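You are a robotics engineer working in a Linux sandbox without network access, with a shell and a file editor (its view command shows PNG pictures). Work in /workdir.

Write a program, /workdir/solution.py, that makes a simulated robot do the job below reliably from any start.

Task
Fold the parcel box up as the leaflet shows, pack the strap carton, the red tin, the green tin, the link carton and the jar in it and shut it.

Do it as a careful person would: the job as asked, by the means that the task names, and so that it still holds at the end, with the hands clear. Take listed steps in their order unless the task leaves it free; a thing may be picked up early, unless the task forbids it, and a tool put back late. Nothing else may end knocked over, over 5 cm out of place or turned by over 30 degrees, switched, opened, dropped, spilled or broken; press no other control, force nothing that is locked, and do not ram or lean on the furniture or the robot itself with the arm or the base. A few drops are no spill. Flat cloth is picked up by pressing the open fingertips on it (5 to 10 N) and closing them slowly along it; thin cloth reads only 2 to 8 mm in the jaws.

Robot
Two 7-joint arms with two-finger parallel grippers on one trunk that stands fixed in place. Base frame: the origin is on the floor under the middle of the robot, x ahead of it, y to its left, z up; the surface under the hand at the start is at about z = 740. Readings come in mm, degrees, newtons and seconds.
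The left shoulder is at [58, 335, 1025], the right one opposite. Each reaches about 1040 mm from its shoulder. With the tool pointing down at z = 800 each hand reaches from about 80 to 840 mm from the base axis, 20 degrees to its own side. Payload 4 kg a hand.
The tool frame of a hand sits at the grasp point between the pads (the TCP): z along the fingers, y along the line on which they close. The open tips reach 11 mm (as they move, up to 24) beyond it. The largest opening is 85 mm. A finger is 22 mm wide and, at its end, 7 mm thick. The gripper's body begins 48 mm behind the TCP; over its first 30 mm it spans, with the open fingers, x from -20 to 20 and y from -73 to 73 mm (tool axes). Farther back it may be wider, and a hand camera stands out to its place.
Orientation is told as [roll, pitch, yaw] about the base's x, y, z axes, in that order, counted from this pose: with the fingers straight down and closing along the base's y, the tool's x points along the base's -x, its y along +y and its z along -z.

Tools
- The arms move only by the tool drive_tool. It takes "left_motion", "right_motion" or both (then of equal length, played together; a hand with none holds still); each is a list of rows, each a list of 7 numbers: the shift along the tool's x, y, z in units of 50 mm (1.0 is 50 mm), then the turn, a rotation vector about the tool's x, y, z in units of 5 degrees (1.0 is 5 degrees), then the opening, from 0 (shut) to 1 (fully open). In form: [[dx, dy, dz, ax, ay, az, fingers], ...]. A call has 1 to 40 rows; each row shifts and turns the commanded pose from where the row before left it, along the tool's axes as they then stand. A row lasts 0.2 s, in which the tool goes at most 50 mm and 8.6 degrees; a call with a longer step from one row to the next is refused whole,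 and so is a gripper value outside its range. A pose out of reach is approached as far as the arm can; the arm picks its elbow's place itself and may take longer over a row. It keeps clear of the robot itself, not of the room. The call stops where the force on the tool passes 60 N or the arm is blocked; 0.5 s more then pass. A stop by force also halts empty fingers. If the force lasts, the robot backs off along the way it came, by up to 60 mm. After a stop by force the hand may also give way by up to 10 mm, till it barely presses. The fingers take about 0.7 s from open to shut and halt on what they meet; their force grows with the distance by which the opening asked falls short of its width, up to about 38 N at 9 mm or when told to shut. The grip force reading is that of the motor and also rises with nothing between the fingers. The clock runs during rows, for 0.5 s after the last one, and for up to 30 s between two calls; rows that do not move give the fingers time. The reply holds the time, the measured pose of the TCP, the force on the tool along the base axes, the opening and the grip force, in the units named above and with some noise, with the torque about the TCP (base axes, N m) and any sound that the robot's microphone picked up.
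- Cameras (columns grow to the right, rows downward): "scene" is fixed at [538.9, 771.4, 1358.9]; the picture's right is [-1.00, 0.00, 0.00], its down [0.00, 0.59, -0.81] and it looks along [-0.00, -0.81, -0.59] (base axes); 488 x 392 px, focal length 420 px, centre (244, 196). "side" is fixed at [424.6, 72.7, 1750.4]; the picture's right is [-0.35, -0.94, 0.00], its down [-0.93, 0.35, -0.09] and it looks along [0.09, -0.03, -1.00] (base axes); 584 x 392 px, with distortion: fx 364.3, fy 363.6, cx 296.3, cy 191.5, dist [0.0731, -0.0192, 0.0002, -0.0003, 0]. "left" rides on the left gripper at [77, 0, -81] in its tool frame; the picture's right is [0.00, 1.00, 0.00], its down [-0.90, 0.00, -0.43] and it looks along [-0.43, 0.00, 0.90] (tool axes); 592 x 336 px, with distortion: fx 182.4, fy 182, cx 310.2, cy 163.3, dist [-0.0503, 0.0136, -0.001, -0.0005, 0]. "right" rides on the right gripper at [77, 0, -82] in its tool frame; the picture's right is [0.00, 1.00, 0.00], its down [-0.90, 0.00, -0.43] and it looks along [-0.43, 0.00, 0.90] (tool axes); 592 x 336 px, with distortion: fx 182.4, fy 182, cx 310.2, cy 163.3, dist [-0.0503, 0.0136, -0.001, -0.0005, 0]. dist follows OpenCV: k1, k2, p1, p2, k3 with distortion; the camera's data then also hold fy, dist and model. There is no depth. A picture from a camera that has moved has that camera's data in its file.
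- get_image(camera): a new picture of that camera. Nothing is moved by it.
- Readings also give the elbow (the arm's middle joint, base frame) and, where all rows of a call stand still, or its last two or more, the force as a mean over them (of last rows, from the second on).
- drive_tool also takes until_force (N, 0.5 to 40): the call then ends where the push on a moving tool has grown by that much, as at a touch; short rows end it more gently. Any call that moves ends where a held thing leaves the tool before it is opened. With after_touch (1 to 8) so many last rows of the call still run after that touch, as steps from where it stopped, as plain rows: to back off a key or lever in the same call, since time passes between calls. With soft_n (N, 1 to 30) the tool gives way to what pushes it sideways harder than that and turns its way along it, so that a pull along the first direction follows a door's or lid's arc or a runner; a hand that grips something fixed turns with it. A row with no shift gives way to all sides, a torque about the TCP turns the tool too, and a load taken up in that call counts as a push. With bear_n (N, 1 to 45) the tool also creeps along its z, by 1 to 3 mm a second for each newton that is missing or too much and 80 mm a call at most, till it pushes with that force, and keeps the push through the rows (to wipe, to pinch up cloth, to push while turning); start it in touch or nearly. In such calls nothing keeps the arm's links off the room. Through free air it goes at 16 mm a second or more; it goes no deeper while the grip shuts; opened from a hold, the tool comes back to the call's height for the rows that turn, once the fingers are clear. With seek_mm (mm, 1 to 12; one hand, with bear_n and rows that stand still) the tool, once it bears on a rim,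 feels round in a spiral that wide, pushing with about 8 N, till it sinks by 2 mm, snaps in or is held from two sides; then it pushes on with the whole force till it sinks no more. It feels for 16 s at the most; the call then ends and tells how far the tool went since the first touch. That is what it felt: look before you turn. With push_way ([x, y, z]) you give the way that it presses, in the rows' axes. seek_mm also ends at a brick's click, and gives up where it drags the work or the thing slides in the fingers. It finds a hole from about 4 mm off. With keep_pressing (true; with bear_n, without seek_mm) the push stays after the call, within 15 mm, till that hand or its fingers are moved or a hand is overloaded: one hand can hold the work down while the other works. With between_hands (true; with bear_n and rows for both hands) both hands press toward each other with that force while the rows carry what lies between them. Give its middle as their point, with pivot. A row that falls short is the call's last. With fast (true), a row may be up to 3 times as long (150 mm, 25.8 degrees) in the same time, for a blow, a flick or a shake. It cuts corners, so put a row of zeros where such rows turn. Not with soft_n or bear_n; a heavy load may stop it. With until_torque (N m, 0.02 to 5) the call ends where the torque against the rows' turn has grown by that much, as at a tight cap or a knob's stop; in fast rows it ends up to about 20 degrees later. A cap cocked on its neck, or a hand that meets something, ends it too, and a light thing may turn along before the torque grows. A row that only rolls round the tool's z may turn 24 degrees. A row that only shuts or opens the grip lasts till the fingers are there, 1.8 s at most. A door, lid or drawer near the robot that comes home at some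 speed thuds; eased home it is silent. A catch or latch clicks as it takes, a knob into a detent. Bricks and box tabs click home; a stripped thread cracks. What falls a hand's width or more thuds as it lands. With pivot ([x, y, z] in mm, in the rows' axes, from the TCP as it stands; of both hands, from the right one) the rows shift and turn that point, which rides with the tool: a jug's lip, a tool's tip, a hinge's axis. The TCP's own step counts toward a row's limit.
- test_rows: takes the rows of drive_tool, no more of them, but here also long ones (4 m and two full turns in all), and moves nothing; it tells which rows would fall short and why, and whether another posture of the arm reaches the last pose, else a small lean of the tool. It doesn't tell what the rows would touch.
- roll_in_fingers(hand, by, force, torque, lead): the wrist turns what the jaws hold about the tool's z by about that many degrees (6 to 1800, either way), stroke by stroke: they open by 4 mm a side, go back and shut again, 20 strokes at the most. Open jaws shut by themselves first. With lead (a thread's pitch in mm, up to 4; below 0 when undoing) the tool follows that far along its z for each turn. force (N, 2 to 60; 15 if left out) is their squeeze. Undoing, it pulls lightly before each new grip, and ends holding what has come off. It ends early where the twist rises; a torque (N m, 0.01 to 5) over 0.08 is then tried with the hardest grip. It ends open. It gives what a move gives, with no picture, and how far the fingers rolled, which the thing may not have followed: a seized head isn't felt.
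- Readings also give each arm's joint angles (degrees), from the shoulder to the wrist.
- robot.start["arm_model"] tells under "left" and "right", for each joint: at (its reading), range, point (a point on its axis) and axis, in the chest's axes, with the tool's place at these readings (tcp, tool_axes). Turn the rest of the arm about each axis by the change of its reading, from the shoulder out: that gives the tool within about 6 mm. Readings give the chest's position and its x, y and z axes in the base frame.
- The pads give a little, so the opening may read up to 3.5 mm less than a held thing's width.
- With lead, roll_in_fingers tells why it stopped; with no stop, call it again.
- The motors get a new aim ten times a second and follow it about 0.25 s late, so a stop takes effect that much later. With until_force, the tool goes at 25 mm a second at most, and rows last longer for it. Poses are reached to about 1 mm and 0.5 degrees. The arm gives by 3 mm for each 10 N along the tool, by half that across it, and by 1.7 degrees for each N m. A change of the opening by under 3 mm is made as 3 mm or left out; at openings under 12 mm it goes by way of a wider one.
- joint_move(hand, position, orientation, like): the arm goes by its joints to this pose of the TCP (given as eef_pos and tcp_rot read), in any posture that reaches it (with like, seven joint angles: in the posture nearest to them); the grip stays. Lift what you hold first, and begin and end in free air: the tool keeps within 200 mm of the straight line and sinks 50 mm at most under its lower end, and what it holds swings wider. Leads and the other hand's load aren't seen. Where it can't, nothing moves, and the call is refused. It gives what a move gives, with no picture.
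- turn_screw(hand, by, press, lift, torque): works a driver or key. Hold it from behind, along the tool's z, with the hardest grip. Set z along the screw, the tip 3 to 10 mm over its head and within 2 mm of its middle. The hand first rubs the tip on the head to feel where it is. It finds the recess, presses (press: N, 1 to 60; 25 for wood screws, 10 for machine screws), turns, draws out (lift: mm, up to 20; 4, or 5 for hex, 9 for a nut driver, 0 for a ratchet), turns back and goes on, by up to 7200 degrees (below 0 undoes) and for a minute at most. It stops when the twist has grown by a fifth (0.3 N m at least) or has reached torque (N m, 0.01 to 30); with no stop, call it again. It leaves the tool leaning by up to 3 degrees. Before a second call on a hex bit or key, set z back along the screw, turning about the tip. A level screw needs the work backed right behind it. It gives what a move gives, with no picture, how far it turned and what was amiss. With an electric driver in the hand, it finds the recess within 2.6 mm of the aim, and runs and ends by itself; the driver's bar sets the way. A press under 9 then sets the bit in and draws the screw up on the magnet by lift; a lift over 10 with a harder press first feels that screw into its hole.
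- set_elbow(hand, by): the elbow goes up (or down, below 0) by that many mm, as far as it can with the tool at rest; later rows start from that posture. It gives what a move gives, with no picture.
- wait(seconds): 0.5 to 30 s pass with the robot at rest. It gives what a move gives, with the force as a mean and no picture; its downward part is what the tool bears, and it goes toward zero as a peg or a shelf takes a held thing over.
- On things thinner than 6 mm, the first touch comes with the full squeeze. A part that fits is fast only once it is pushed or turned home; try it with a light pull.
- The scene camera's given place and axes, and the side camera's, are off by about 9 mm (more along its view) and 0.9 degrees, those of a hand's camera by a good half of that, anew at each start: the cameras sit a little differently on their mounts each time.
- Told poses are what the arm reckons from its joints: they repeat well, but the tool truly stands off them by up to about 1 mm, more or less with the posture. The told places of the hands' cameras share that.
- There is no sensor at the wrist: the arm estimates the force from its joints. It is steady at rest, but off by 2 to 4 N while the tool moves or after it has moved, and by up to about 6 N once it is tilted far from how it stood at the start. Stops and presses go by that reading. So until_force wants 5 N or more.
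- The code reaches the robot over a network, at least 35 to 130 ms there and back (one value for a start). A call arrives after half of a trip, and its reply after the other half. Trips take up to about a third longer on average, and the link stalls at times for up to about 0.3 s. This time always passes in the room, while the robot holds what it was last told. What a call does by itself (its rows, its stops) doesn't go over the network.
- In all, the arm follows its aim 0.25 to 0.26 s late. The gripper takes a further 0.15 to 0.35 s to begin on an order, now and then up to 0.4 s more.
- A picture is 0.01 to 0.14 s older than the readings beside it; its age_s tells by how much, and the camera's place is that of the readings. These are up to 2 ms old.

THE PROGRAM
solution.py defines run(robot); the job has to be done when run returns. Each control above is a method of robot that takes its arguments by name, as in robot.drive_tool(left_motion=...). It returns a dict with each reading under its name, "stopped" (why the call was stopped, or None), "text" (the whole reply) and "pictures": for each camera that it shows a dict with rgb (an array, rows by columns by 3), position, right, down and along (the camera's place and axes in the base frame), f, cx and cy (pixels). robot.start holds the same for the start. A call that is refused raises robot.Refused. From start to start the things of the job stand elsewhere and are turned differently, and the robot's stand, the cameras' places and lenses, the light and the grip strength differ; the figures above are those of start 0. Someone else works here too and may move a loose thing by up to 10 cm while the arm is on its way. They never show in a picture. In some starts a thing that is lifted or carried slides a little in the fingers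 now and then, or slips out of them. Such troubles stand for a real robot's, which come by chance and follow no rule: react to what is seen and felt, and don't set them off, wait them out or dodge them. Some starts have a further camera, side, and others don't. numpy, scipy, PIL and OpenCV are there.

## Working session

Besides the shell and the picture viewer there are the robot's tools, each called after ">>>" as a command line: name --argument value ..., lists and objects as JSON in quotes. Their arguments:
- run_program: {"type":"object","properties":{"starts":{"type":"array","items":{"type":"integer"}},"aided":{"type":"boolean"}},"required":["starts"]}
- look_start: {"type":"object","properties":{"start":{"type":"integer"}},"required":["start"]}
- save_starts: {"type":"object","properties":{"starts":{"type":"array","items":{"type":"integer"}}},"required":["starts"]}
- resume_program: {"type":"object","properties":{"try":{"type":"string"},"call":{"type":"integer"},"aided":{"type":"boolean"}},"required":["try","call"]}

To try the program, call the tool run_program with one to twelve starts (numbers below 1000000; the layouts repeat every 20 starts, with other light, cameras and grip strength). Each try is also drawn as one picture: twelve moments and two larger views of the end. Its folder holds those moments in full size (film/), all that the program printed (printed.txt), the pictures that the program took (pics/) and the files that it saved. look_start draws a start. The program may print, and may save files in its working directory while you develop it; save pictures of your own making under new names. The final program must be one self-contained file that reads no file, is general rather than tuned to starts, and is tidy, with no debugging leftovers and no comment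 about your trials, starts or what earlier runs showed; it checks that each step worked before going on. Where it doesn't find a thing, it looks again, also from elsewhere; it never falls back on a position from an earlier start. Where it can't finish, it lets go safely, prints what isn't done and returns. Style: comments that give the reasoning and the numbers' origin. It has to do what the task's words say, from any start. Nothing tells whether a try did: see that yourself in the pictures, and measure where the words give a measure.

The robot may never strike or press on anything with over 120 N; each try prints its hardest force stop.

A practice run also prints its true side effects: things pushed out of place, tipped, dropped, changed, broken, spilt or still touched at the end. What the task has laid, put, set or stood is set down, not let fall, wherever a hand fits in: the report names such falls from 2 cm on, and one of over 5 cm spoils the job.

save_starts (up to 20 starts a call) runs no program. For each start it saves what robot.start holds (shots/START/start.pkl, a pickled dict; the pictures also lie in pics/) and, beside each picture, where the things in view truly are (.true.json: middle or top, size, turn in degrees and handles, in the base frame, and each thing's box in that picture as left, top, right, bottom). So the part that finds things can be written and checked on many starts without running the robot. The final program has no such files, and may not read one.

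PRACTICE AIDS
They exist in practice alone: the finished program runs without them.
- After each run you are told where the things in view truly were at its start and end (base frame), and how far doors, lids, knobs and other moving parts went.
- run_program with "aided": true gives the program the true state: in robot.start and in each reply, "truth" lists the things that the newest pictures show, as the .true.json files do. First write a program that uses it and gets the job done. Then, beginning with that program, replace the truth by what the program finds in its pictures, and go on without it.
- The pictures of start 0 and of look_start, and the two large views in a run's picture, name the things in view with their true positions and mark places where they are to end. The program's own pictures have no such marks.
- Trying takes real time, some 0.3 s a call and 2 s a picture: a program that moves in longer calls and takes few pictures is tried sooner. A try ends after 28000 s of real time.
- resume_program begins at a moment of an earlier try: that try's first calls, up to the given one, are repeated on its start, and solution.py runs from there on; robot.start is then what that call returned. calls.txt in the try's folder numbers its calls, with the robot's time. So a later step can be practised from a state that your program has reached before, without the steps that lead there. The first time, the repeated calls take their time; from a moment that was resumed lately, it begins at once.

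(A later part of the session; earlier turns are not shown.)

```bash
cd /workdir; ls; ls w; cat solution.py; cat w/dev.py; cat w/ex.py
```

```text
pics
runs
shots
solution.py
start0
w
__pycache__
a.png
all_scene0.png
all_scene1.png
all_side0.png
all_side1.png
b.png
c.png
ck_ears.pkl
ck_sides.pkl
dev.py
ex.py
grip.png
mont.py
ortho.npy
outl.py
q18.pkl
rect.py
t.py
t2.py
truth17.pkl
up.py
import sys; sys.path.insert(0,'/workdir/w')
from ex import *
def run(robot):
    g=Ex(robot); d=load(g,'ears'); g.frame(d['c']+[2,0,0],d['B'])
    front1(g); g.look('end',cams=('scene','side'))
import numpy as np, pickle, time
from scipy.spatial.transform import Rotation as Rot, Slerp
np.set_printoptions(precision=1,suppress=True,linewidth=200)
R0=np.diag([-1.,1,-1])
def rpy2R(r): return Rot.from_euler('xyz',r,degrees=True).as_matrix()@R0
def R2rpy(R): return Rot.from_matrix(R@R0).as_euler('xyz',degrees=True)
def rot(axis,deg):
    a=np.array(axis,float); return Rot.from_rotvec(a/np.linalg.norm(a)*np.radians(deg)).as_matrix()
X,Y,Z=np.eye(3)
class Rig:
    def __init__(s,robot):
        s.r=robot; s.last=robot.start; s.cmd={}; s.g={}; s.n=0
        for h in ('left','right'):
            s.sync(h); s.g[h]=min(1,s.last[h+'_finger_gap']/85.)
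    def pose(s,h): return np.array(s.last[h+'_eef_pos'],float),rpy2R(s.last[h+'_tcp_rot'])
    def sync(s,h): s.cmd[h]=s.pose(h)
    def force(s,h): return np.array(s.last.get(h+'_mean force',s.last[h+'_ft_force']))
    def rows(s,h,way,step,turn):
        p,R=s.cmd[h]; g=s.g[h]; segs=[]
        for w in way:
            q=np.array(w[0],float) if w[0] is not None else p; Q=w[1] if len(w)>1 and w[1] is not None else R; k=w[2] if len(w)>2 and w[2] is not None else g
            n=max(1,int(np.ceil(max(np.linalg.norm(q-p)/step,np.degrees(Rot.from_matrix(R.T@Q).magnitude())/turn)-1e-6)))
            segs.append((p,R,g,q,Q,k,n)); p,R,g=q,Q,k
        return segs
    def go(s,left=None,right=None,step=40,turn=8,still=0,**kw):
        W={h:w for h,w in (('left',left),('right',right)) if w is not None}
        S={h:s.rows(h,w,step,turn) for h,w in W.items()}
        m=max(len(v) for v in S.values()); rows={h:[] for h in W}
        for i in range(m):
            n=max(v[i][6] for v in S.values() if i<len(v))
            for h,v in S.items():
                if i>=len(v): rows[h]+=[[0,0,0,0,0,0,v[-1][5]]]*n; continue
                p,R,g,q,Q,k,_=v[i]; rv=Rot.from_matrix(R.T@Q).as_rotvec()/n
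                for j in range(n):
                    Rj=R@Rot.from_rotvec(rv*j).as_matrix()
                    rows[h].append([float(a) for a in (*(Rj.T@(q-p)/n/50),*(np.degrees(rv)/5),k)])
        for h,v in S.items():
            rows[h]+=[[0,0,0,0,0,0,v[-1][5]]]*still
            s.cmd[h]=(v[-1][3],v[-1][4]); s.g[h]=v[-1][5]
        N=len(next(iter(rows.values())))
        for i in range(0,N,40):
            s.last=s.r.drive_tool(**{h+'_motion':r[i:i+40] for h,r in rows.items()},**kw); s.n+=1
            extra=[l for l in s.last['text'].split('\n') if not l.startswith(('time_s','left_','right_','chest','left joints','right joints'))]
            if extra: print('  TXT',extra)
            if s.last['stopped']:
                for h in W: s.sync(h)
                if 'left the tool' in s.last['stopped']: return s.go(**{h:[(v[-1][3],v[-1][4],v[-1][5])] for h,v in S.items()},step=step,turn=turn,still=still,**kw)
                break
        return s.last
    def jm(s,h,p,R,**kw):
        s.last=s.r.joint_move(hand=h,position=[float(a) for a in p],orientation=[float(a) for a in R2rpy(R)],**kw); s.sync(h); s.n+=1
    def pic(s,c,name=None):
        r=s.r.get_image(camera=c); s.n+=1; s.truth=r.get('truth'); p=r['pictures'][c]
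        if name: pickle.dump(dict(p,pose={h:s.pose(h) for h in ('left','right')},truth=s.truth),open(name+'.pkl','wb'))
        return p
    def say(s,tag=''):
        print(tag,s.n,'t',s.last['time_s'],*[f"{h[0]}: err{s.pose(h)[0]-s.cmd[h][0]} z{s.pose(h)[0][2]:.1f} F{s.force(h)} g{s.last[h+'_finger_gap']}" for h in ('left','right')], s.last.get('sound',''))
LOC={'left side':(-128.1,0),'right side':(128.1,0),'front wall':(0,-90.9),'back wall':(0,90.9)}
def angles(truth):
    return {t['name'][11:]:t['now'] for t in truth if 'moves' in t}
def boxpose(truth):
    T={t['name']:t for t in truth}; b=T['parcel box']
    return np.array([*b['centre'][:2],740.]),rot(Z,b['yaw'])

def fitbox(truth):
    T={t['name']:t for t in truth}; b=T['parcel box']
    L={'parcel box':(0,0),'parcel box left side':(-128,0),'parcel box right side':(128,0),'parcel box front wall':(0,-90.7),'parcel box back wall':(0,90.7),'parcel box lid':(0,176.3),'parcel box lid flap':(0,257.3),'parcel box left back ear':(-128,90.2),'parcel box right back ear':(128,90.2),'parcel box left front ear':(-128,-92.8),'parcel box right front ear':(128,-92.8),'parcel box left lid wing':(-118.3,179),'parcel box right lid wing':(118.3,179)}
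    A=np.array([L[n] for n in T if n in L]); P=np.array([T[n]['centre'][:2] for n in T if n in L])
    a=A-A.mean(0); p=P-P.mean(0); th=np.degrees(np.arctan2((a[:,0]*p[:,1]-a[:,1]*p[:,0]).sum(),(a*p).sum()))
    B=rot(Z,th); c=P.mean(0)-B[:2,:2]@A.mean(0)
    return np.array([*c,740.]),B
def st(g,tag='',cams=('side',)):
    A={}
    for c in cams:
        g.pic(c); A.update(angles(g.truth)); b=[t for t in g.truth if t['name']=='parcel box']
    print(tag,'|',[(t['centre'],t['yaw'],t['tilt']) for t in b],{k:v for k,v in A.items() if abs(v)>0.6})

import os
def save(g,name,**kw):
    pickle.dump(dict(cmd=g.cmd,g=g.g,n=g.n,**kw),open(f'/workdir/w/ck_{name}.pkl','wb')); print('CHECKPOINT',name,os.path.basename(os.getcwd()),g.n)
def load(g,name):
    d=pickle.load(open(f'/workdir/w/ck_{name}.pkl','rb')); g.cmd=d['cmd']; g.g=d['g']; g.n=d['n']; return d
def reach(g):
    "how far the tips lie beyond the TCP at opening g (0..1)"
    s=np.array([0,.25,.5,.75,1]); return float(np.interp(g,s,[24.1,23.3,21,17,11]))

def project(p,P):
    d=np.asarray(P,float)-p['position']; z=d@p['along']; x=d@p['right']/z; y=d@p['down']/z
    if 'dist' in p:
        k1,k2,p1,p2,k3=p['dist']; r=x*x+y*y; f=1+r*(k1+r*(k2+r*k3))
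        x,y=x*f+2*p1*x*y+p2*(r+2*x*x),y*f+p1*(r+2*y*y)+2*p2*x*y
    return np.stack([p['f']*x+p['cx'],p.get('fy',p['f'])*y+p['cy']],-1)
from dev import *
sind=lambda a:np.sin(np.radians(a)); cosd=lambda a:np.cos(np.radians(a))
def tipr(g):
    # four-bar: 57 mm link, pad half-gap = 42.6 g
    y=42.6*g+9.6; return 24.1-(np.sqrt(66.6**2-9.6**2)-np.sqrt(66.6**2-y*y))*13.1/(np.sqrt(66.6**2-9.6**2)-np.sqrt(66.6**2-52.2**2))
SHORT={'left side':'Ls','right side':'Rs','left front ear':'Lf','left back ear':'Lb','right front ear':'Rf','right back ear':'Rb','front wall':'F','wall top':'T','inner wall':'I','back wall':'B','lid':'Lid','lid flap':'Flap','left lid wing':'Lw','right lid wing':'Rw'}
class Ex(Rig):
    def frame(s,c,B): s.c,s.B=c,B
    def W(s,p,R,g=0): 
        R=s.B@R; return (s.c+s.B@np.array(p,float)-R[:,2]*tipr(g),R,g)
    def tip(s,h):
        p,R=s.pose(h); return s.B.T@(p+R[:,2]*tipr(s.g[h])-s.c)
    def mv(s,h,*way,**kw): return s.go(**{h:[s.W(*w) for w in way]},**kw)
    def look(s,tag,h=None,cams=('scene',),only=None):
        A={}; b=None
        for c in cams:
            s.pic(c); A.update(angles(s.truth)); b=([t for t in s.truth if t['name']=='parcel box']+[b])[0]
        print(tag,s.n,*( [s.tip(h),'F',s.B.T@s.force(h),'g',s.last[h+'_finger_gap']] if h else []),'|',b and (s.B.T@(np.array(b['centre'])-s.c)).round(0),b and b['yaw'],b and b['tilt'],' '.join(f'{SHORT[k]}={v:.0f}' for k,v in A.items() if abs(v)>1 and (only is None or SHORT[k] in only)))
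    def wait(s,t): s.last=s.r.wait(seconds=t); s.n+=1
def ori(cam,tilt=0,lean=None):
    "tool down, camera toward box direction cam (deg), top leaning by tilt toward box direction lean"
    R=rot(Z,cam+180)@R0
    return R if not tilt else rot([-sind(lean),cosd(lean),0],tilt)@R
HAND={-1:'left',1:'right'}
def out(s): return 0 if s>0 else 180
def up(g,h,z=120):
    p,R=g.cmd[h]; g.go(**{h:[(np.array([p[0],p[1],740+z+24]),R)]})
def turn(g,h,p,R,gr=0):
    "go to a pose by the yaw winding that suits the hand"
    p,R,_=g.W(p,R,gr); p0,R1=g.cmd[h]
    def yaw(R):
        y=np.degrees(np.arctan2(R[1,1],R[0,1]))-90
        return (y+45)%360-45 if h=='left' else -((-y+45)%360-45)
    a,b=yaw(R1),yaw(R); n=int(abs(b-a)//90)+1
    T0=R1@(rot(Z,a)@R0).T; T1=R@(rot(Z,b)@R0).T; S=Slerp([0,1],Rot.from_matrix([T0,T1]))
    g.go(**{h:[(p0+(p-p0)*k/n,S(k/n).as_matrix()@rot(Z,a+(b-a)*k/n)@R0,gr) for k in range(1,n+1)]})
def hold(g,h,p,R,f,gr=0):
    p=np.array([*p,3.]); low=11*abs(R[2,0])+(7+42*gr)*abs(R[2,1])
    g.mv(h,(p+Z*70,R,gr),(p+Z*(low+4),R,gr)); g.mv(h,(p+Z*(low-f/3.0),R,gr),step=3,still=1)
def side(g,s,over=147):
    w,h=HAND[s],HAND[-s]
    RW=ori(out(s),1.5,out(-s)); RH=ori(out(s),25,out(-s))
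    turn(g,w,(s*170,0,120),RW); turn(g,h,(-s*45,0,120),RH,.6)
    hold(g,h,(-s*45,0),RH,40,.6)
    g.mv(w,((s*166,0,6),RW)); g.mv(w,((s*164,0,-2.5),RW),step=3,still=1); g.look('down',w,())
    g.mv(w,((s*148,0,-2.5),RW),step=4,still=1); g.look('pre',w,())
    r=30.6
    g.mv(w,*[((s*(117.5+r*cosd(b)),0,.3+(r+5)*sind(b)+min(b/3,2)),RW) for b in range(4,49,4)],step=4)
    g.mv(w,((s*150,0,42),RW),((s*168,0,30),RW),((s*168,0,6),RW),step=12); g.look('lifted',w,(h,))
    g.mv(w,((s*158,0,8),RW),((s*148,0,19),RW),((s*133,0,25),RW),((s*110,0,26),RW),((s*97,0,24),RW),step=5)
    g.mv(w,((s*90,0,19),RW),((s*88,0,16),RW),step=3); g.wait(7); g.look('over',w,(h,))
    g.mv(w,((s*100,0,30),RW),((s*125,0,45),RW),step=8); g.look('rest',w,(h,))

def ear(g,s,e,over=145):
    w,h=HAND[s],HAND[-s]
    flip=180 if e*g.B[0,1]<0 else 0
    def at(a,r=36,z=8):
        u=np.array([-s*sind(a),e*cosd(a)]); n=np.array([s*cosd(a),e*sind(a)])
        return ((*(np.array([s*106.5,e*65.7])+u*r+n*12.5),z),ori(np.degrees(np.arctan2(n[1],n[0]))+flip))
    p,R=at(0); turn(g,w,(s*135,e*102,70),R)
    g.mv(w,((s*135,e*102,8),R))
    for a0,a1 in ((0,45),(45,90),(90,120),(120,over)):
        g.mv(w,*[at(a) for a in np.linspace(a0,a1,5)],step=8); g.look(f'ear {a1}',w,(h,))
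    g.wait(6)
    g.mv(w,*[at(a) for a in np.linspace(over,70,6)],step=12); g.mv(w,at(70,z=65)); g.look('ear rest',w,(h,))
def front1(g):
    w,h='right','left'; RW=ori(0,1.5,90); RH=ori(-30,30,150)
    turn(g,h,(-15,45,130),RH,0); hold(g,h,(-15,45),RH,35,0)
    turn(g,w,(0,-175,120),RW)
    o=('F','T','I','Ls','Rs','Lf','Rf')
    g.mv(w,((0,-172,6),RW)); g.mv(w,((0,-170,-2.5),RW),step=3,still=1)
    g.mv(w,((0,-159.5,-2.5),RW),step=4,still=1); g.look('pre',w,(h,),o)
    r=83.5; a0=0
    for a in (5,10,16,24,32):
        g.mv(w,*[((0,-76-r*cosd(b),.3+(r+3)*sind(b)),RW) for b in np.linspace(a0,a,3)[1:]],step=4); g.look(a,w,(h,),o); a0=a
    for y,z in ((-135,52),(-120,58),(-100,62),(-85,62),(-70,62),(-55,58)):
        g.mv(w,((0,y,z),RW),step=6); g.look(y,w,(h,),o)
def hold(g,h,p,R,f,gr=0,bias=(0,0)):
    p=np.array([*p,3.]); low=11*abs(R[2,0])+(7+42*gr)*abs(R[2,1])
    g.mv(h,(p+Z*70,R,gr),(p+Z*(low+4),R,gr)); g.mv(h,(p+Z*(low-f/3.0*.7),R,gr),(p+Z*(low-f/3.0)+[*bias,0],R,gr),step=3,still=1)
def gait(edge,d,Rb,hh,ww,pre,lift=9,drop=5,sg=1):
    "waypoints that bring the pad's face under an edge"
    d=np.array([*d,0.]); e=sg*np.cross(Z,d); edge=np.array([*edge,0.])
    psi=np.degrees(3.5/(2*ww)); rho=np.degrees(np.arcsin(drop/(2*ww)))
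    def at(corner,P,yaw,roll):
        M=rot(Z,-sg*yaw)@rot(d,sg*roll); return (P-M@(d*hh+e*ww*corner),M@Rb)
    A=edge+e*ww; Bc=edge-e*ww
    return [at(1,A-d*5+Z*6,psi,0),at(1,A-d*4-Z*2.5,psi,0),at(1,A+d*pre-Z*2.5,psi,0),at(1,A+d*pre+Z*lift,psi,0),at(1,A+d*pre+Z*lift,psi,rho),at(1,A+d*pre+Z*lift,0,rho),
            at(-1,Bc+d*pre+Z*(lift-drop),-psi*.7,rho),at(-1,Bc+d*pre+Z*(lift-drop),-psi*.7,0),at(-1,Bc+d*pre+Z*(lift-drop),0,0)]
def front1(g):
    w,h='right','left'; RW=ori(0,1.5,90); RH=ori(-30,30,150)
    turn(g,h,(-15,45,130),RH,0); hold(g,h,(-15,45),RH,40,0,(0,-3))
    turn(g,w,(0,-175,120),RW)
    o=('F','T','I','Ls','Rs','Lf','Rf')
    for i,p in enumerate(gait((0,-159.7),(0,1),RW,7,11,7,lift=11)):
        g.mv(w,p,step=4 if i else 40,turn=4,still=1)
        if i>1: g.look(f'gait{i}',w,(h,),o)
    r=83.5; a0=7
    for a in (12,18,24,32,40):
        g.mv(w,*[((0,-76-r*cosd(b),-4.5+(r+3)*sind(b)),RW) for b in np.linspace(a0,a,3)[1:]],step=4); g.look(a,w,(h,),o); a0=a
    for y,z in ((-120,58),(-100,62),(-85,62),(-70,62),(-55,58)):
        g.mv(w,((0,y,z),RW),step=6); g.look(y,w,(h,),o)
```

```bash
cd /workdir; ls runs; ls start0 start0/pics; ls shots/17 shots/17/pics; cat w/mont.py; cat w/t.py
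```

```text
002_start0
003_start0
004_start0
005_start17
006_start17
007_start17
008_start17
009_start17
010_start17
011_start17
012_start18
013_start17
014_start17
015_start17
016_start17
start0:
pics

start0/pics:
000_left.json
000_left.png
000_right.json
000_right.png
000_scene.json
000_scene.png
000_side.json
000_side.png
shots/17:
pics
start.pkl

shots/17/pics:
000_left.json
000_left.png
000_left.true.json
000_right.json
000_right.png
000_right.true.json
000_scene.json
000_scene.png
000_scene.true.json
000_side.json
000_side.png
000_side.true.json
import sys,glob,os
from PIL import Image, ImageDraw
# mont.py run cols scale pattern [l t r b]
d=sorted(glob.glob('/workdir/runs/*'))[-1] if sys.argv[1]=='.' else glob.glob(f'/workdir/runs/{sys.argv[1]}*')[0]
cols=int(sys.argv[2]); s=float(sys.argv[3])
fs=sorted(f for p in sys.argv[4].split(',') for f in glob.glob(f'{d}/{p}.png'))
ims=[Image.open(f).convert('RGB') for f in fs]
if len(sys.argv)>5: ims=[i.crop(tuple(int(a) for a in sys.argv[5:9])) for i in ims]
ims=[i.resize((int(i.width*s),int(i.height*s)),Image.BICUBIC) for i in ims]
w=max(i.width for i in ims); h=max(i.height for i in ims)
M=Image.new('RGB',(w*min(cols,len(ims)),h*((len(ims)+cols-1)//cols)))
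for k,(i,f) in enumerate(zip(ims,fs)):
    ImageDraw.Draw(i).text((3,3),os.path.basename(f)[:-4],fill=(255,255,0)); M.paste(i,((k%cols)*w,(k//cols)*h))
M.save('/workdir/w/a.png'); print(M.size,len(fs))
import json,glob,pickle
for s in range(20):
    th={}
    for f in glob.glob(f'shots/{s}/pics/*.true.json'):
        for t in json.load(open(f))['things']:
            th[t['name']]=t
    d=pickle.load(open(f'shots/{s}/start.pkl','rb'))
    print('== ',s,list(d['pictures']),d['left_eef_pos'],d['right_eef_pos'],d['chest position'], d['chest axes'][0])
    for n,t in th.items():
        if 'moves' not in t: print('   ',n,t.get('centre',t.get('top')),t['size'],t['yaw'])
    print('   ',[n[11:] for n,t in th.items() if 'moves' in t])
```

View /workdir/start0/pics/000_scene.png

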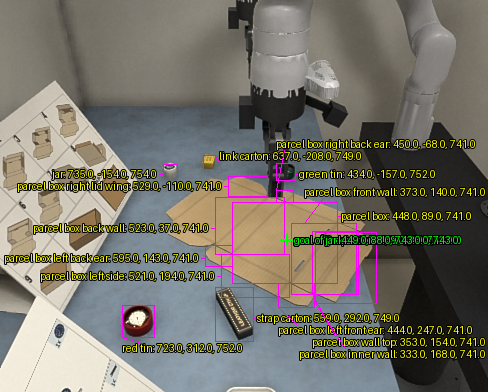

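```bash
cd /workdir; ls runs/016_start17 runs/016_start17/pics | head -60; cat runs/016_start17/printed.txt | tail -30; ls pics
```

```text
runs/016_start17:
calls.txt
film
film.png
pics
printed.txt
solution.py

runs/016_start17/pics:
136_left.json
136_left.png
138_left.json
138_left.png
140_left.json
140_left.png
142_left.json
142_left.png
144_left.json
144_left.png
147_left.json
147_left.png
149_left.json
149_left.png
151_left.json
151_left.png
153_left.json
153_left.png
155_left.json
155_left.png
157_left.json
157_left.png
159_left.json
159_left.png
161_left.json
161_left.png
163_left.json
163_left.png
166_left.json
166_left.png
168_left.json
168_left.png
170_left.json
170_left.png
171_scene.json
171_scene.png
172_side.json
172_side.png
gait2 109 [  -2.  -167.1   -0.3] F [ 1.5 -7.3  8.2] g 0.0 | [ 1. -0.  1.] -94.0 0 Ls=78 Lf=83 Rf=84
gait3 111 [  -1.7 -165.6   10.6] F [-0.2 -5.   2.6] g 0.0 | [ 1. -0.  1.] -94.0 0 I=2 T=3 F=4 Ls=78 Lf=83 Rf=84
gait4 113 [  -2.2 -161.1    8.9] F [ 1.6 -1.2  0.9] g 0.0 | [ 1. -0.  1.] -94.0 0 I=1 T=1 Ls=78 Rf=84 Lf=83
gait5 115 [   0.1 -159.8    8.3] F [ 0.6  0.  -0.3] g 0.0 | [ 1. -0.  1.] -94.0 0 I=1 T=1 Ls=78 Rf=84 Lf=83
gait6 117 [   1.2 -161.3    8.9] F [ 0.  -1.8  0.9] g 0.0 | [ 1. -0.  1.] -94.0 0 I=1 T=1 Ls=78 Rf=84 Lf=83
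gait7 119 [   0.4 -161.1    6.1] F [ 0.2 -1.1  0.7] g 0.0 | [2. 0. 1.] -94.0 0 I=1 T=1 Ls=78 Lf=83 Rf=84
gait8 121 [   0.1 -160.8    5.6] F [ 0.6 -1.4  0.5] g 0.0 | [2. 0. 1.] -94.0 0 I=1 T=1 Ls=78 Lf=83 Rf=84
12 123 [  -0.2 -158.3   14.1] F [ 0.5 -2.1 -1.5] g 0.0 | [2. 0. 1.] -94.0 0 I=1 T=1 Ls=78 Lf=83 Rf=84
18 125 [  -0.4 -156.    22.4] F [-0.3 -3.4 -1.5] g 0.0 | [2. 0. 1.] -94.0 0 I=1 T=1 Ls=78 Lf=83 Rf=84
24 127 [  -0.3 -152.3   31.6] F [-0.  -3.  -0.7] g 0.0 | [2. 0. 1.] -94.0 0 I=1 T=1 Ls=78 Lf=83 Rf=84
32 129 [  -0.5 -147.1   42. ] F [-0.  -0.9 -0.7] g 0.0 | [2. 0. 1.] -94.0 0 I=1 T=1 Ls=78 Lf=83 Rf=84
40 131 [  -0.1 -139.7   51. ] F [ 0.5 -2.8 -0.2] g 0.0 | [2. 0. 1.] -94.0 0 I=1 T=1 Ls=78 Lf=83 Rf=84
-120 133 [   0.2 -120.4   58.1] F [-0.8 -0.7  0.8] g 0.0 | [2. 0. 1.] -94.0 0 T=1 I=1 Ls=78 Lf=83 Rf=84
-100 135 [  -0.5 -100.4   62.3] F [ 0.2 -1.4  0.1] g 0.0 | [2. 0. 1.] -94.0 0 T=1 I=1 Ls=78 Lf=83 Rf=84
-85 137 [ -0.1 -84.9  62.7] F [ 2.1 -1.5  1.5] g 0.0 | [2. 0. 1.] -94.0 0 T=1 Ls=78 I=1 Lf=83 Rf=84
-70 139 [ -0.2 -70.4  62.2] F [-0.6 -1.2  0. ] g 0.0 | [2. 0. 1.] -94.0 0 T=1 Ls=78 Lf=83 Rf=84 I=1
-55 141 [ -0.2 -55.2  58.2] F [-0.2 -2.1 -0.5] g 0.0 | [2. 0. 1.] -94.0 0 Ls=78 Lf=83 T=1 Rf=84 I=1
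end 143 | [2. 0. 1.] -94.0 0 Lb=86 Ls=78 Lf=83 T=1 Rf=84 Rb=86 I=1
```

View /workdir/runs/016_start17/film.png

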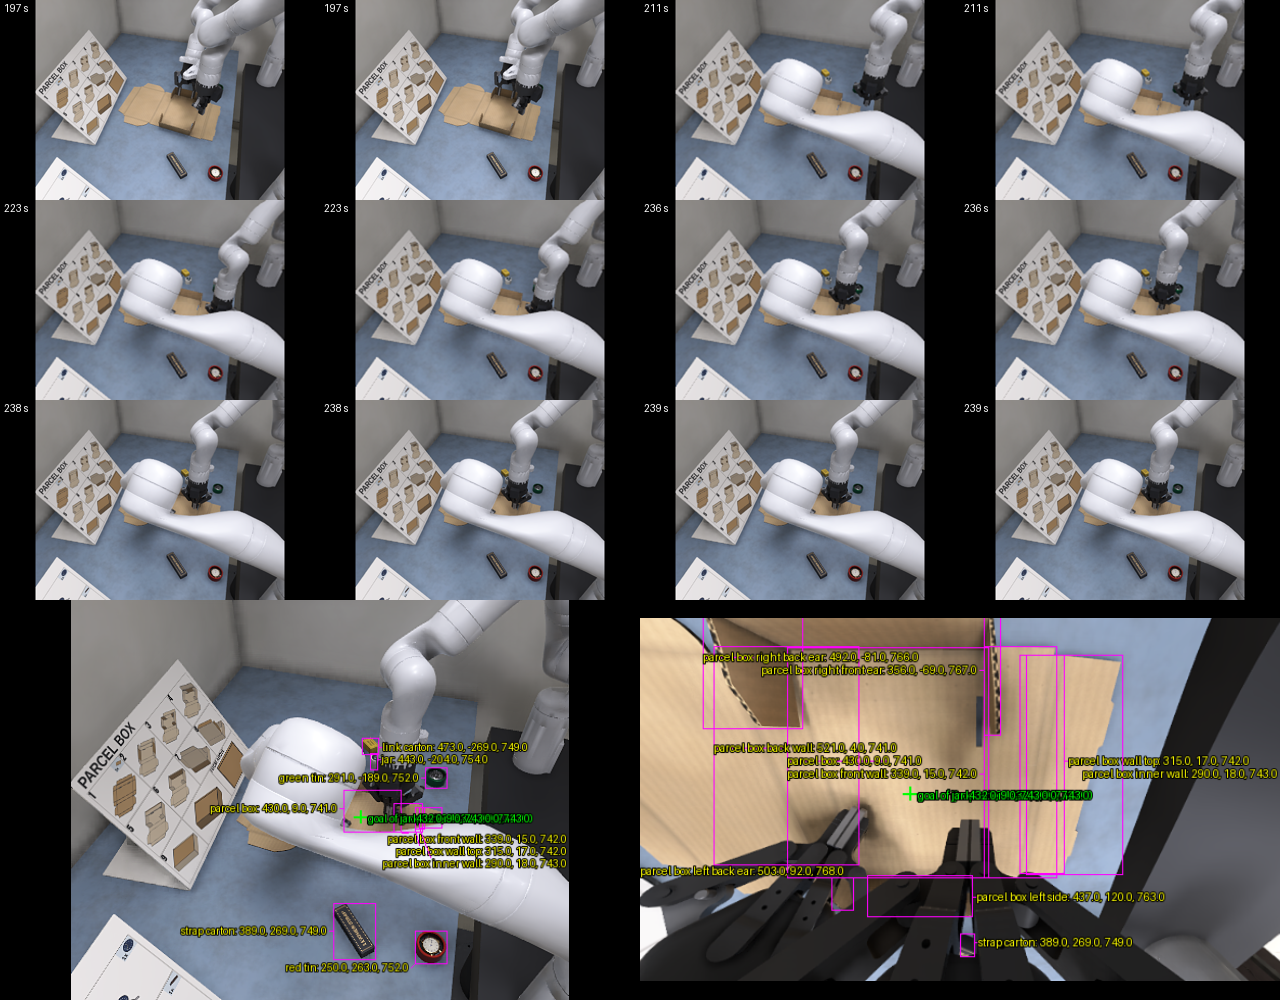

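```bash
cd /workdir; python3 w/t.py | grep -v "^    \['" | head -150
```

```text
==  0 ['scene', 'right', 'left', 'side'] [494.9, 224.6, 998.5] [521.5, -152.9, 1031.3] [0.2, -0.1, 1024.8] [1.0, 0.0004, 0.0]
    parcel box [448.0, 89.0, 741.0] [213.0, 138.0, 3.0] -124.0
    strap carton [559.0, 292.0, 749.0] [100.0, 28.0, 19.0] -64.0
    parcel box inside [449.0, 88.0, 743.0] [186.0, 101.0] -124.0
    red tin [723.0, 312.0, 752.0] [51.0, 51.0, 24.0] -42.0
    green tin [434.0, -157.0, 752.0] [51.0, 51.0, 24.0] 77.0
    link carton [637.0, -208.0, 749.0] [42.0, 28.0, 19.0] -95.0
    jar [735.0, -154.0, 754.0] [33.0, 33.0, 28.0] 5.0
==  1 ['scene', 'right', 'left', 'side'] [375.3, 29.9, 1022.3] [459.6, -426.2, 1081.9] [-0.1, -0.0, 1024.9] [1.0, 0.0, 0.0]
    parcel box [499.0, -126.0, 741.0] [213.0, 138.0, 3.0] 68.0
    strap carton [643.0, 75.0, 749.0] [100.0, 28.0, 19.0] 33.0
    parcel box inside [497.0, -125.0, 743.0] [186.0, 101.0] 68.0
    red tin [400.0, 125.0, 752.0] [51.0, 51.0, 24.0] 15.0
    green tin [313.0, -398.0, 752.0] [51.0, 51.0, 24.0] -61.0
    link carton [452.0, -329.0, 749.0] [42.0, 28.0, 19.0] 171.0
    jar [335.0, -295.0, 754.0] [33.0, 33.0, 28.0] 106.0
==  2 ['scene', 'right', 'left', 'side'] [506.0, 198.4, 983.3] [478.8, -256.8, 999.0] [-0.0, 0.1, 1024.7] [1.0, 0.0, 0.0]
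    parcel box [509.0, 23.0, 741.0] [213.0, 138.0, 3.0] -74.0
    strap carton [637.0, 303.0, 749.0] [100.0, 28.0, 19.0] -151.0
    parcel box inside [510.0, 23.0, 743.0] [186.0, 101.0] -74.0
    red tin [532.0, 242.0, 752.0] [51.0, 51.0, 24.0] -88.0
    green tin [499.0, -276.0, 752.0] [51.0, 51.0, 24.0] -107.0
    link carton [689.0, -167.0, 749.0] [42.0, 28.0, 19.0] 116.0
    jar [600.0, -259.0, 754.0] [33.0, 33.0, 28.0] 49.0
==  3 ['scene', 'right', 'left', 'side'] [448.9, 100.0, 1075.9] [487.5, -240.3, 1014.7] [0.2, -0.0, 1024.8] [1.0, 0.0004, 0.0]
    parcel box [578.0, -27.0, 741.0] [213.0, 138.0, 3.0] 100.0
    strap carton [599.0, 208.0, 749.0] [100.0, 28.0, 19.0] -149.0
    parcel box inside [576.0, -27.0, 743.0] [186.0, 101.0] 100.0
    red tin [420.0, 139.0, 752.0] [51.0, 51.0, 24.0] -112.0
    green tin [562.0, -354.0, 752.0] [51.0, 51.0, 24.0] 89.0
    link carton [462.0, -320.0, 749.0] [42.0, 28.0, 19.0] 40.0
    jar [753.0, -165.0, 754.0] [33.0, 33.0, 28.0] -96.0
==  4 ['scene', 'right', 'left', 'side'] [450.7, 94.7, 1064.2] [493.0, -228.8, 1056.8] [0.1, 0.0, 1024.9] [1.0, 0.0004, 0.0]
    parcel box [461.0, -7.0, 741.0] [213.0, 138.0, 3.0] -124.0
    strap carton [652.0, 202.0, 749.0] [100.0, 28.0, 19.0] 143.0
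    parcel box inside [462.0, -8.0, 743.0] [186.0, 101.0] -124.0
    red tin [421.0, 213.0, 752.0] [51.0, 51.0, 24.0] 105.0
    green tin [431.0, -277.0, 752.0] [51.0, 51.0, 24.0] -168.0
    link carton [523.0, -330.0, 749.0] [42.0, 28.0, 19.0] -83.0
    jar [696.0, -241.0, 754.0] [33.0, 33.0, 28.0] -1.0
==  5 ['scene', 'right', 'left', 'side'] [536.2, 87.1, 1007.6] [503.6, -363.1, 999.6] [0.1, -0.1, 1024.7] [1.0, 0.0004, 0.0]
    parcel box [444.0, -42.0, 741.0] [213.0, 138.0, 3.0] -102.0
    strap carton [380.0, 196.0, 749.0] [100.0, 28.0, 19.0] -115.0
    parcel box inside [446.0, -42.0, 743.0] [186.0, 101.0] -102.0
    red tin [611.0, 256.0, 752.0] [51.0, 51.0, 24.0] -151.0
    green tin [448.0, -223.0, 752.0] [51.0, 51.0, 24.0] 117.0
    link carton [684.0, -258.0, 749.0] [42.0, 28.0, 19.0] -71.0
    jar [435.0, -393.0, 754.0] [33.0, 33.0, 28.0] 143.0
==  6 ['scene', 'right', 'left', 'side'] [517.3, 165.1, 1011.5] [502.0, -208.1, 976.0] [-0.0, 0.0, 1024.7] [1.0, 0.0004, 0.0]
    parcel box [563.0, 31.0, 741.0] [213.0, 138.0, 3.0] 79.0
    strap carton [450.0, 246.0, 749.0] [100.0, 28.0, 19.0] 0.0
    parcel box inside [561.0, 31.0, 743.0] [186.0, 101.0] 79.0
    red tin [409.0, 323.0, 752.0] [51.0, 51.0, 24.0] -65.0
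    green tin [378.0, -143.0, 752.0] [51.0, 51.0, 24.0] -48.0
    link carton [483.0, -293.0, 749.0] [42.0, 28.0, 19.0] -151.0
    jar [547.0, -228.0, 754.0] [33.0, 33.0, 28.0] 143.0
==  7 ['scene', 'right', 'left', 'side'] [529.8, 121.5, 985.2] [472.1, -268.8, 1001.4] [0.1, 0.0, 1024.8] [1.0, 0.0, 0.0]
    parcel box [565.0, -55.0, 741.0] [213.0, 138.0, 3.0] 83.0
    strap carton [576.0, 240.0, 749.0] [100.0, 28.0, 19.0] 97.0
    parcel box inside [564.0, -55.0, 743.0] [186.0, 101.0] 83.0
    red tin [447.0, 220.0, 752.0] [51.0, 51.0, 24.0] -68.0
    green tin [468.0, -247.0, 752.0] [51.0, 51.0, 24.0] 31.0
    link carton [745.0, -194.0, 749.0] [42.0, 28.0, 19.0] 52.0
    jar [549.0, -268.0, 754.0] [33.0, 33.0, 28.0] -35.0
==  8 ['scene', 'right', 'left', 'side'] [453.8, 77.2, 1051.0] [579.8, -508.3, 984.1] [-0.0, 0.0, 1024.7] [1.0, 0.0004, 0.0]
    parcel box [423.0, -93.0, 741.0] [213.0, 138.0, 3.0] -55.0
    strap carton [392.0, 163.0, 749.0] [100.0, 28.0, 19.0] 155.0
    parcel box inside [424.0, -92.0, 743.0] [186.0, 101.0] -55.0
    red tin [272.0, 211.0, 752.0] [51.0, 51.0, 24.0] -159.0
    green tin [402.0, -343.0, 752.0] [51.0, 51.0, 24.0] -135.0
    link carton [627.0, -255.0, 749.0] [42.0, 28.0, 19.0] -65.0
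    jar [266.0, -309.0, 754.0] [33.0, 33.0, 28.0] 168.0
==  9 ['scene', 'right', 'left', 'side'] [439.2, 137.5, 1075.1] [527.9, -338.7, 1018.2] [-0.2, -0.0, 1024.7] [1.0, 0.0004, 0.0]
    parcel box [530.0, -82.0, 741.0] [213.0, 138.0, 3.0] -82.0
    strap carton [523.0, 156.0, 749.0] [100.0, 28.0, 19.0] -24.0
    parcel box inside [532.0, -81.0, 743.0] [186.0, 101.0] -82.0
    red tin [448.0, 247.0, 752.0] [51.0, 51.0, 24.0] 150.0
    green tin [567.0, -266.0, 752.0] [51.0, 51.0, 24.0] 78.0
    link carton [550.0, -365.0, 749.0] [42.0, 28.0, 19.0] 2.0
    jar [739.0, -259.0, 754.0] [33.0, 33.0, 28.0] -162.0
==  10 ['scene', 'right', 'left', 'side'] [495.8, 222.3, 1042.5] [499.1, -335.1, 983.9] [0.0, -0.2, 1024.7] [1.0, 0.0, 0.0]
    parcel box [355.0, 38.0, 741.0] [213.0, 138.0, 3.0] -120.0
    strap carton [539.0, 252.0, 749.0] [100.0, 28.0, 19.0] -106.0
    parcel box inside [356.0, 37.0, 743.0] [186.0, 101.0] -120.0
    red tin [262.0, 233.0, 752.0] [51.0, 51.0, 24.0] 27.0
    green tin [445.0, -305.0, 752.0] [51.0, 51.0, 24.0] 179.0
    link carton [365.0, -318.0, 749.0] [42.0, 28.0, 19.0] 174.0
    jar [378.0, -204.0, 754.0] [33.0, 33.0, 28.0] -26.0
==  11 ['scene', 'right', 'left', 'side'] [441.7, 128.6, 1065.7] [502.6, -291.9, 1016.1] [0.0, -0.2, 1024.9] [1.0, 0.0, 0.0]
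    parcel box [403.0, -50.0, 741.0] [213.0, 138.0, 3.0] -83.0
    strap carton [607.0, 264.0, 749.0] [100.0, 28.0, 19.0] -27.0
    parcel box inside [405.0, -50.0, 743.0] [186.0, 101.0] -83.0
    red tin [355.0, 199.0, 752.0] [51.0, 51.0, 24.0] -120.0
    green tin [524.0, -319.0, 752.0] [51.0, 51.0, 24.0] 33.0
    link carton [449.0, -342.0, 749.0] [42.0, 28.0, 19.0] 2.0
    jar [585.0, -223.0, 754.0] [33.0, 33.0, 28.0] 131.0
==  12 ['scene', 'right', 'left', 'side'] [443.4, 121.6, 1078.1] [464.6, -282.5, 1029.4] [0.0, 0.0, 1024.8] [1.0, 0.0004, 0.0]
    parcel box [468.0, -69.0, 741.0] [213.0, 138.0, 3.0] -103.0
    strap carton [521.0, 269.0, 749.0] [100.0, 28.0, 19.0] -131.0
    parcel box inside [470.0, -69.0, 743.0] [186.0, 101.0] -103.0
    red tin [356.0, 176.0, 752.0] [51.0, 51.0, 24.0] 164.0
    green tin [452.0, -285.0, 752.0] [51.0, 51.0, 24.0] -26.0
    link carton [545.0, -327.0, 749.0] [42.0, 28.0, 19.0] 117.0
    jar [733.0, -258.0, 754.0] [33.0, 33.0, 28.0] 27.0
==  13 ['scene', 'right', 'left', 'side'] [482.3, 251.8, 1055.9] [506.2, -198.6, 1022.6] [-0.1, 0.2, 1024.8] [1.0, 0.0, 0.0]
    parcel box [447.0, 91.0, 741.0] [213.0, 138.0, 3.0] -106.0
    strap carton [429.0, 341.0, 749.0] [100.0, 28.0, 19.0] 60.0
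    parcel box inside [449.0, 91.0, 743.0] [186.0, 101.0] -106.0
    red tin [657.0, 237.0, 752.0] [51.0, 51.0, 24.0] -70.0
    green tin [421.0, -152.0, 752.0] [51.0, 51.0, 24.0] 57.0
    link carton [337.0, -172.0, 749.0] [42.0, 28.0, 19.0] -34.0
    jar [465.0, -226.0, 754.0] [33.0, 33.0, 28.0] 37.0
==  14 ['scene', 'right', 'left', 'side'] [525.2, 140.1, 1009.4] [461.6, -286.8, 1050.7] [0.0, 0.0, 1024.6] [1.0, 0.0004, 0.0]
    parcel box [450.0, 6.0, 741.0] [213.0, 138.0, 3.0] -77.0
    strap carton [335.0, 326.0, 749.0] [100.0, 28.0, 19.0] 93.0
    parcel box inside [452.0, 7.0, 743.0] [186.0, 101.0] -77.0
    red tin [504.0, 238.0, 752.0] [51.0, 51.0, 24.0] -92.0
    green tin [542.0, -335.0, 752.0] [51.0, 51.0, 24.0] -51.0
    link carton [437.0, -252.0, 749.0] [42.0, 28.0, 19.0] -9.0
    jar [436.0, -362.0, 754.0] [33.0, 33.0, 28.0] -96.0
==  15 ['scene', 'right', 'left', 'side'] [461.8, 287.3, 1038.2] [430.7, -161.5, 1076.9] [-0.1, -0.1, 1024.9] [1.0, 0.0, 0.0]
    parcel box [437.0, 56.0, 741.0] [213.0, 138.0, 3.0] -95.0
    strap carton [599.0, 277.0, 749.0] [100.0, 28.0, 19.0] -159.0
    parcel box inside [439.0, 56.0, 743.0] [186.0, 101.0] -95.0
    red tin [541.0, 365.0, 752.0] [51.0, 51.0, 24.0] 39.0
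    green tin [501.0, -251.0, 752.0] [51.0, 51.0, 24.0] 12.0
    link carton [364.0, -200.0, 749.0] [42.0, 28.0, 19.0] -8.0
    jar [454.0, -135.0, 754.0] [33.0, 33.0, 28.0] 7.0
    dish [480.0, 475.0, 747.0] [90.0, 80.0, 14.0] -90.0
    tail strap [377.0, 511.0, 759.0] [114.0, 21.0, 4.0] -90.0
==  16 ['scene', 'right', 'left', 'side'] [376.0, 6.2, 1047.4] [451.1, -436.0, 1079.6] [0.1, 0.1, 1024.8] [1.0, 0.0, 0.0]
    parcel box [396.0, -111.0, 741.0] [213.0, 138.0, 3.0] -93.0
    strap carton [593.0, 120.0, 749.0] [100.0, 28.0, 19.0] -16.0
    parcel box inside [398.0, -111.0, 743.0] [186.0, 101.0] -93.0
    red tin [323.0, 144.0, 752.0] [51.0, 51.0, 24.0] -86.0
    green tin [393.0, -338.0, 752.0] [51.0, 51.0, 24.0] 118.0
    link carton [449.0, -463.0, 749.0] [42.0, 28.0, 19.0] -152.0
    jar [320.0, -365.0, 754.0] [33.0, 33.0, 28.0] -18.0
==  17 ['scene', 'right', 'left', 'side'] [507.6, 193.3, 1040.8] [497.0, -219.1, 1019.4] [0.1, -0.1, 1024.8] [1.0, 0.0, 0.0]
    parcel box [428.0, 11.0, 741.0] [213.0, 138.0, 3.0] -94.0
    strap carton [389.0, 269.0, 749.0] [100.0, 28.0, 19.0] -45.0
    parcel box inside [430.0, 10.0, 743.0] [186.0, 101.0] -94.0
    red tin [250.0, 263.0, 752.0] [51.0, 51.0, 24.0] -135.0
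    green tin [291.0, -189.0, 752.0] [51.0, 51.0, 24.0] 27.0
    link carton [473.0, -269.0, 749.0] [42.0, 28.0, 19.0] -45.0
    jar [443.0, -204.0, 754.0] [33.0, 33.0, 28.0] -139.0
==  18 ['scene', 'right', 'left', 'side'] [519.8, 160.4, 1024.4] [489.4, -236.5, 995.6] [-0.1, 0.0, 1024.9] [1.0, 0.0004, 0.0]
    parcel box [413.0, 12.0, 741.0] [213.0, 138.0, 3.0] -94.0
    strap carton [520.0, 236.0, 749.0] [100.0, 28.0, 19.0] 150.0
    parcel box inside [415.0, 12.0, 743.0] [186.0, 101.0] -94.0
```

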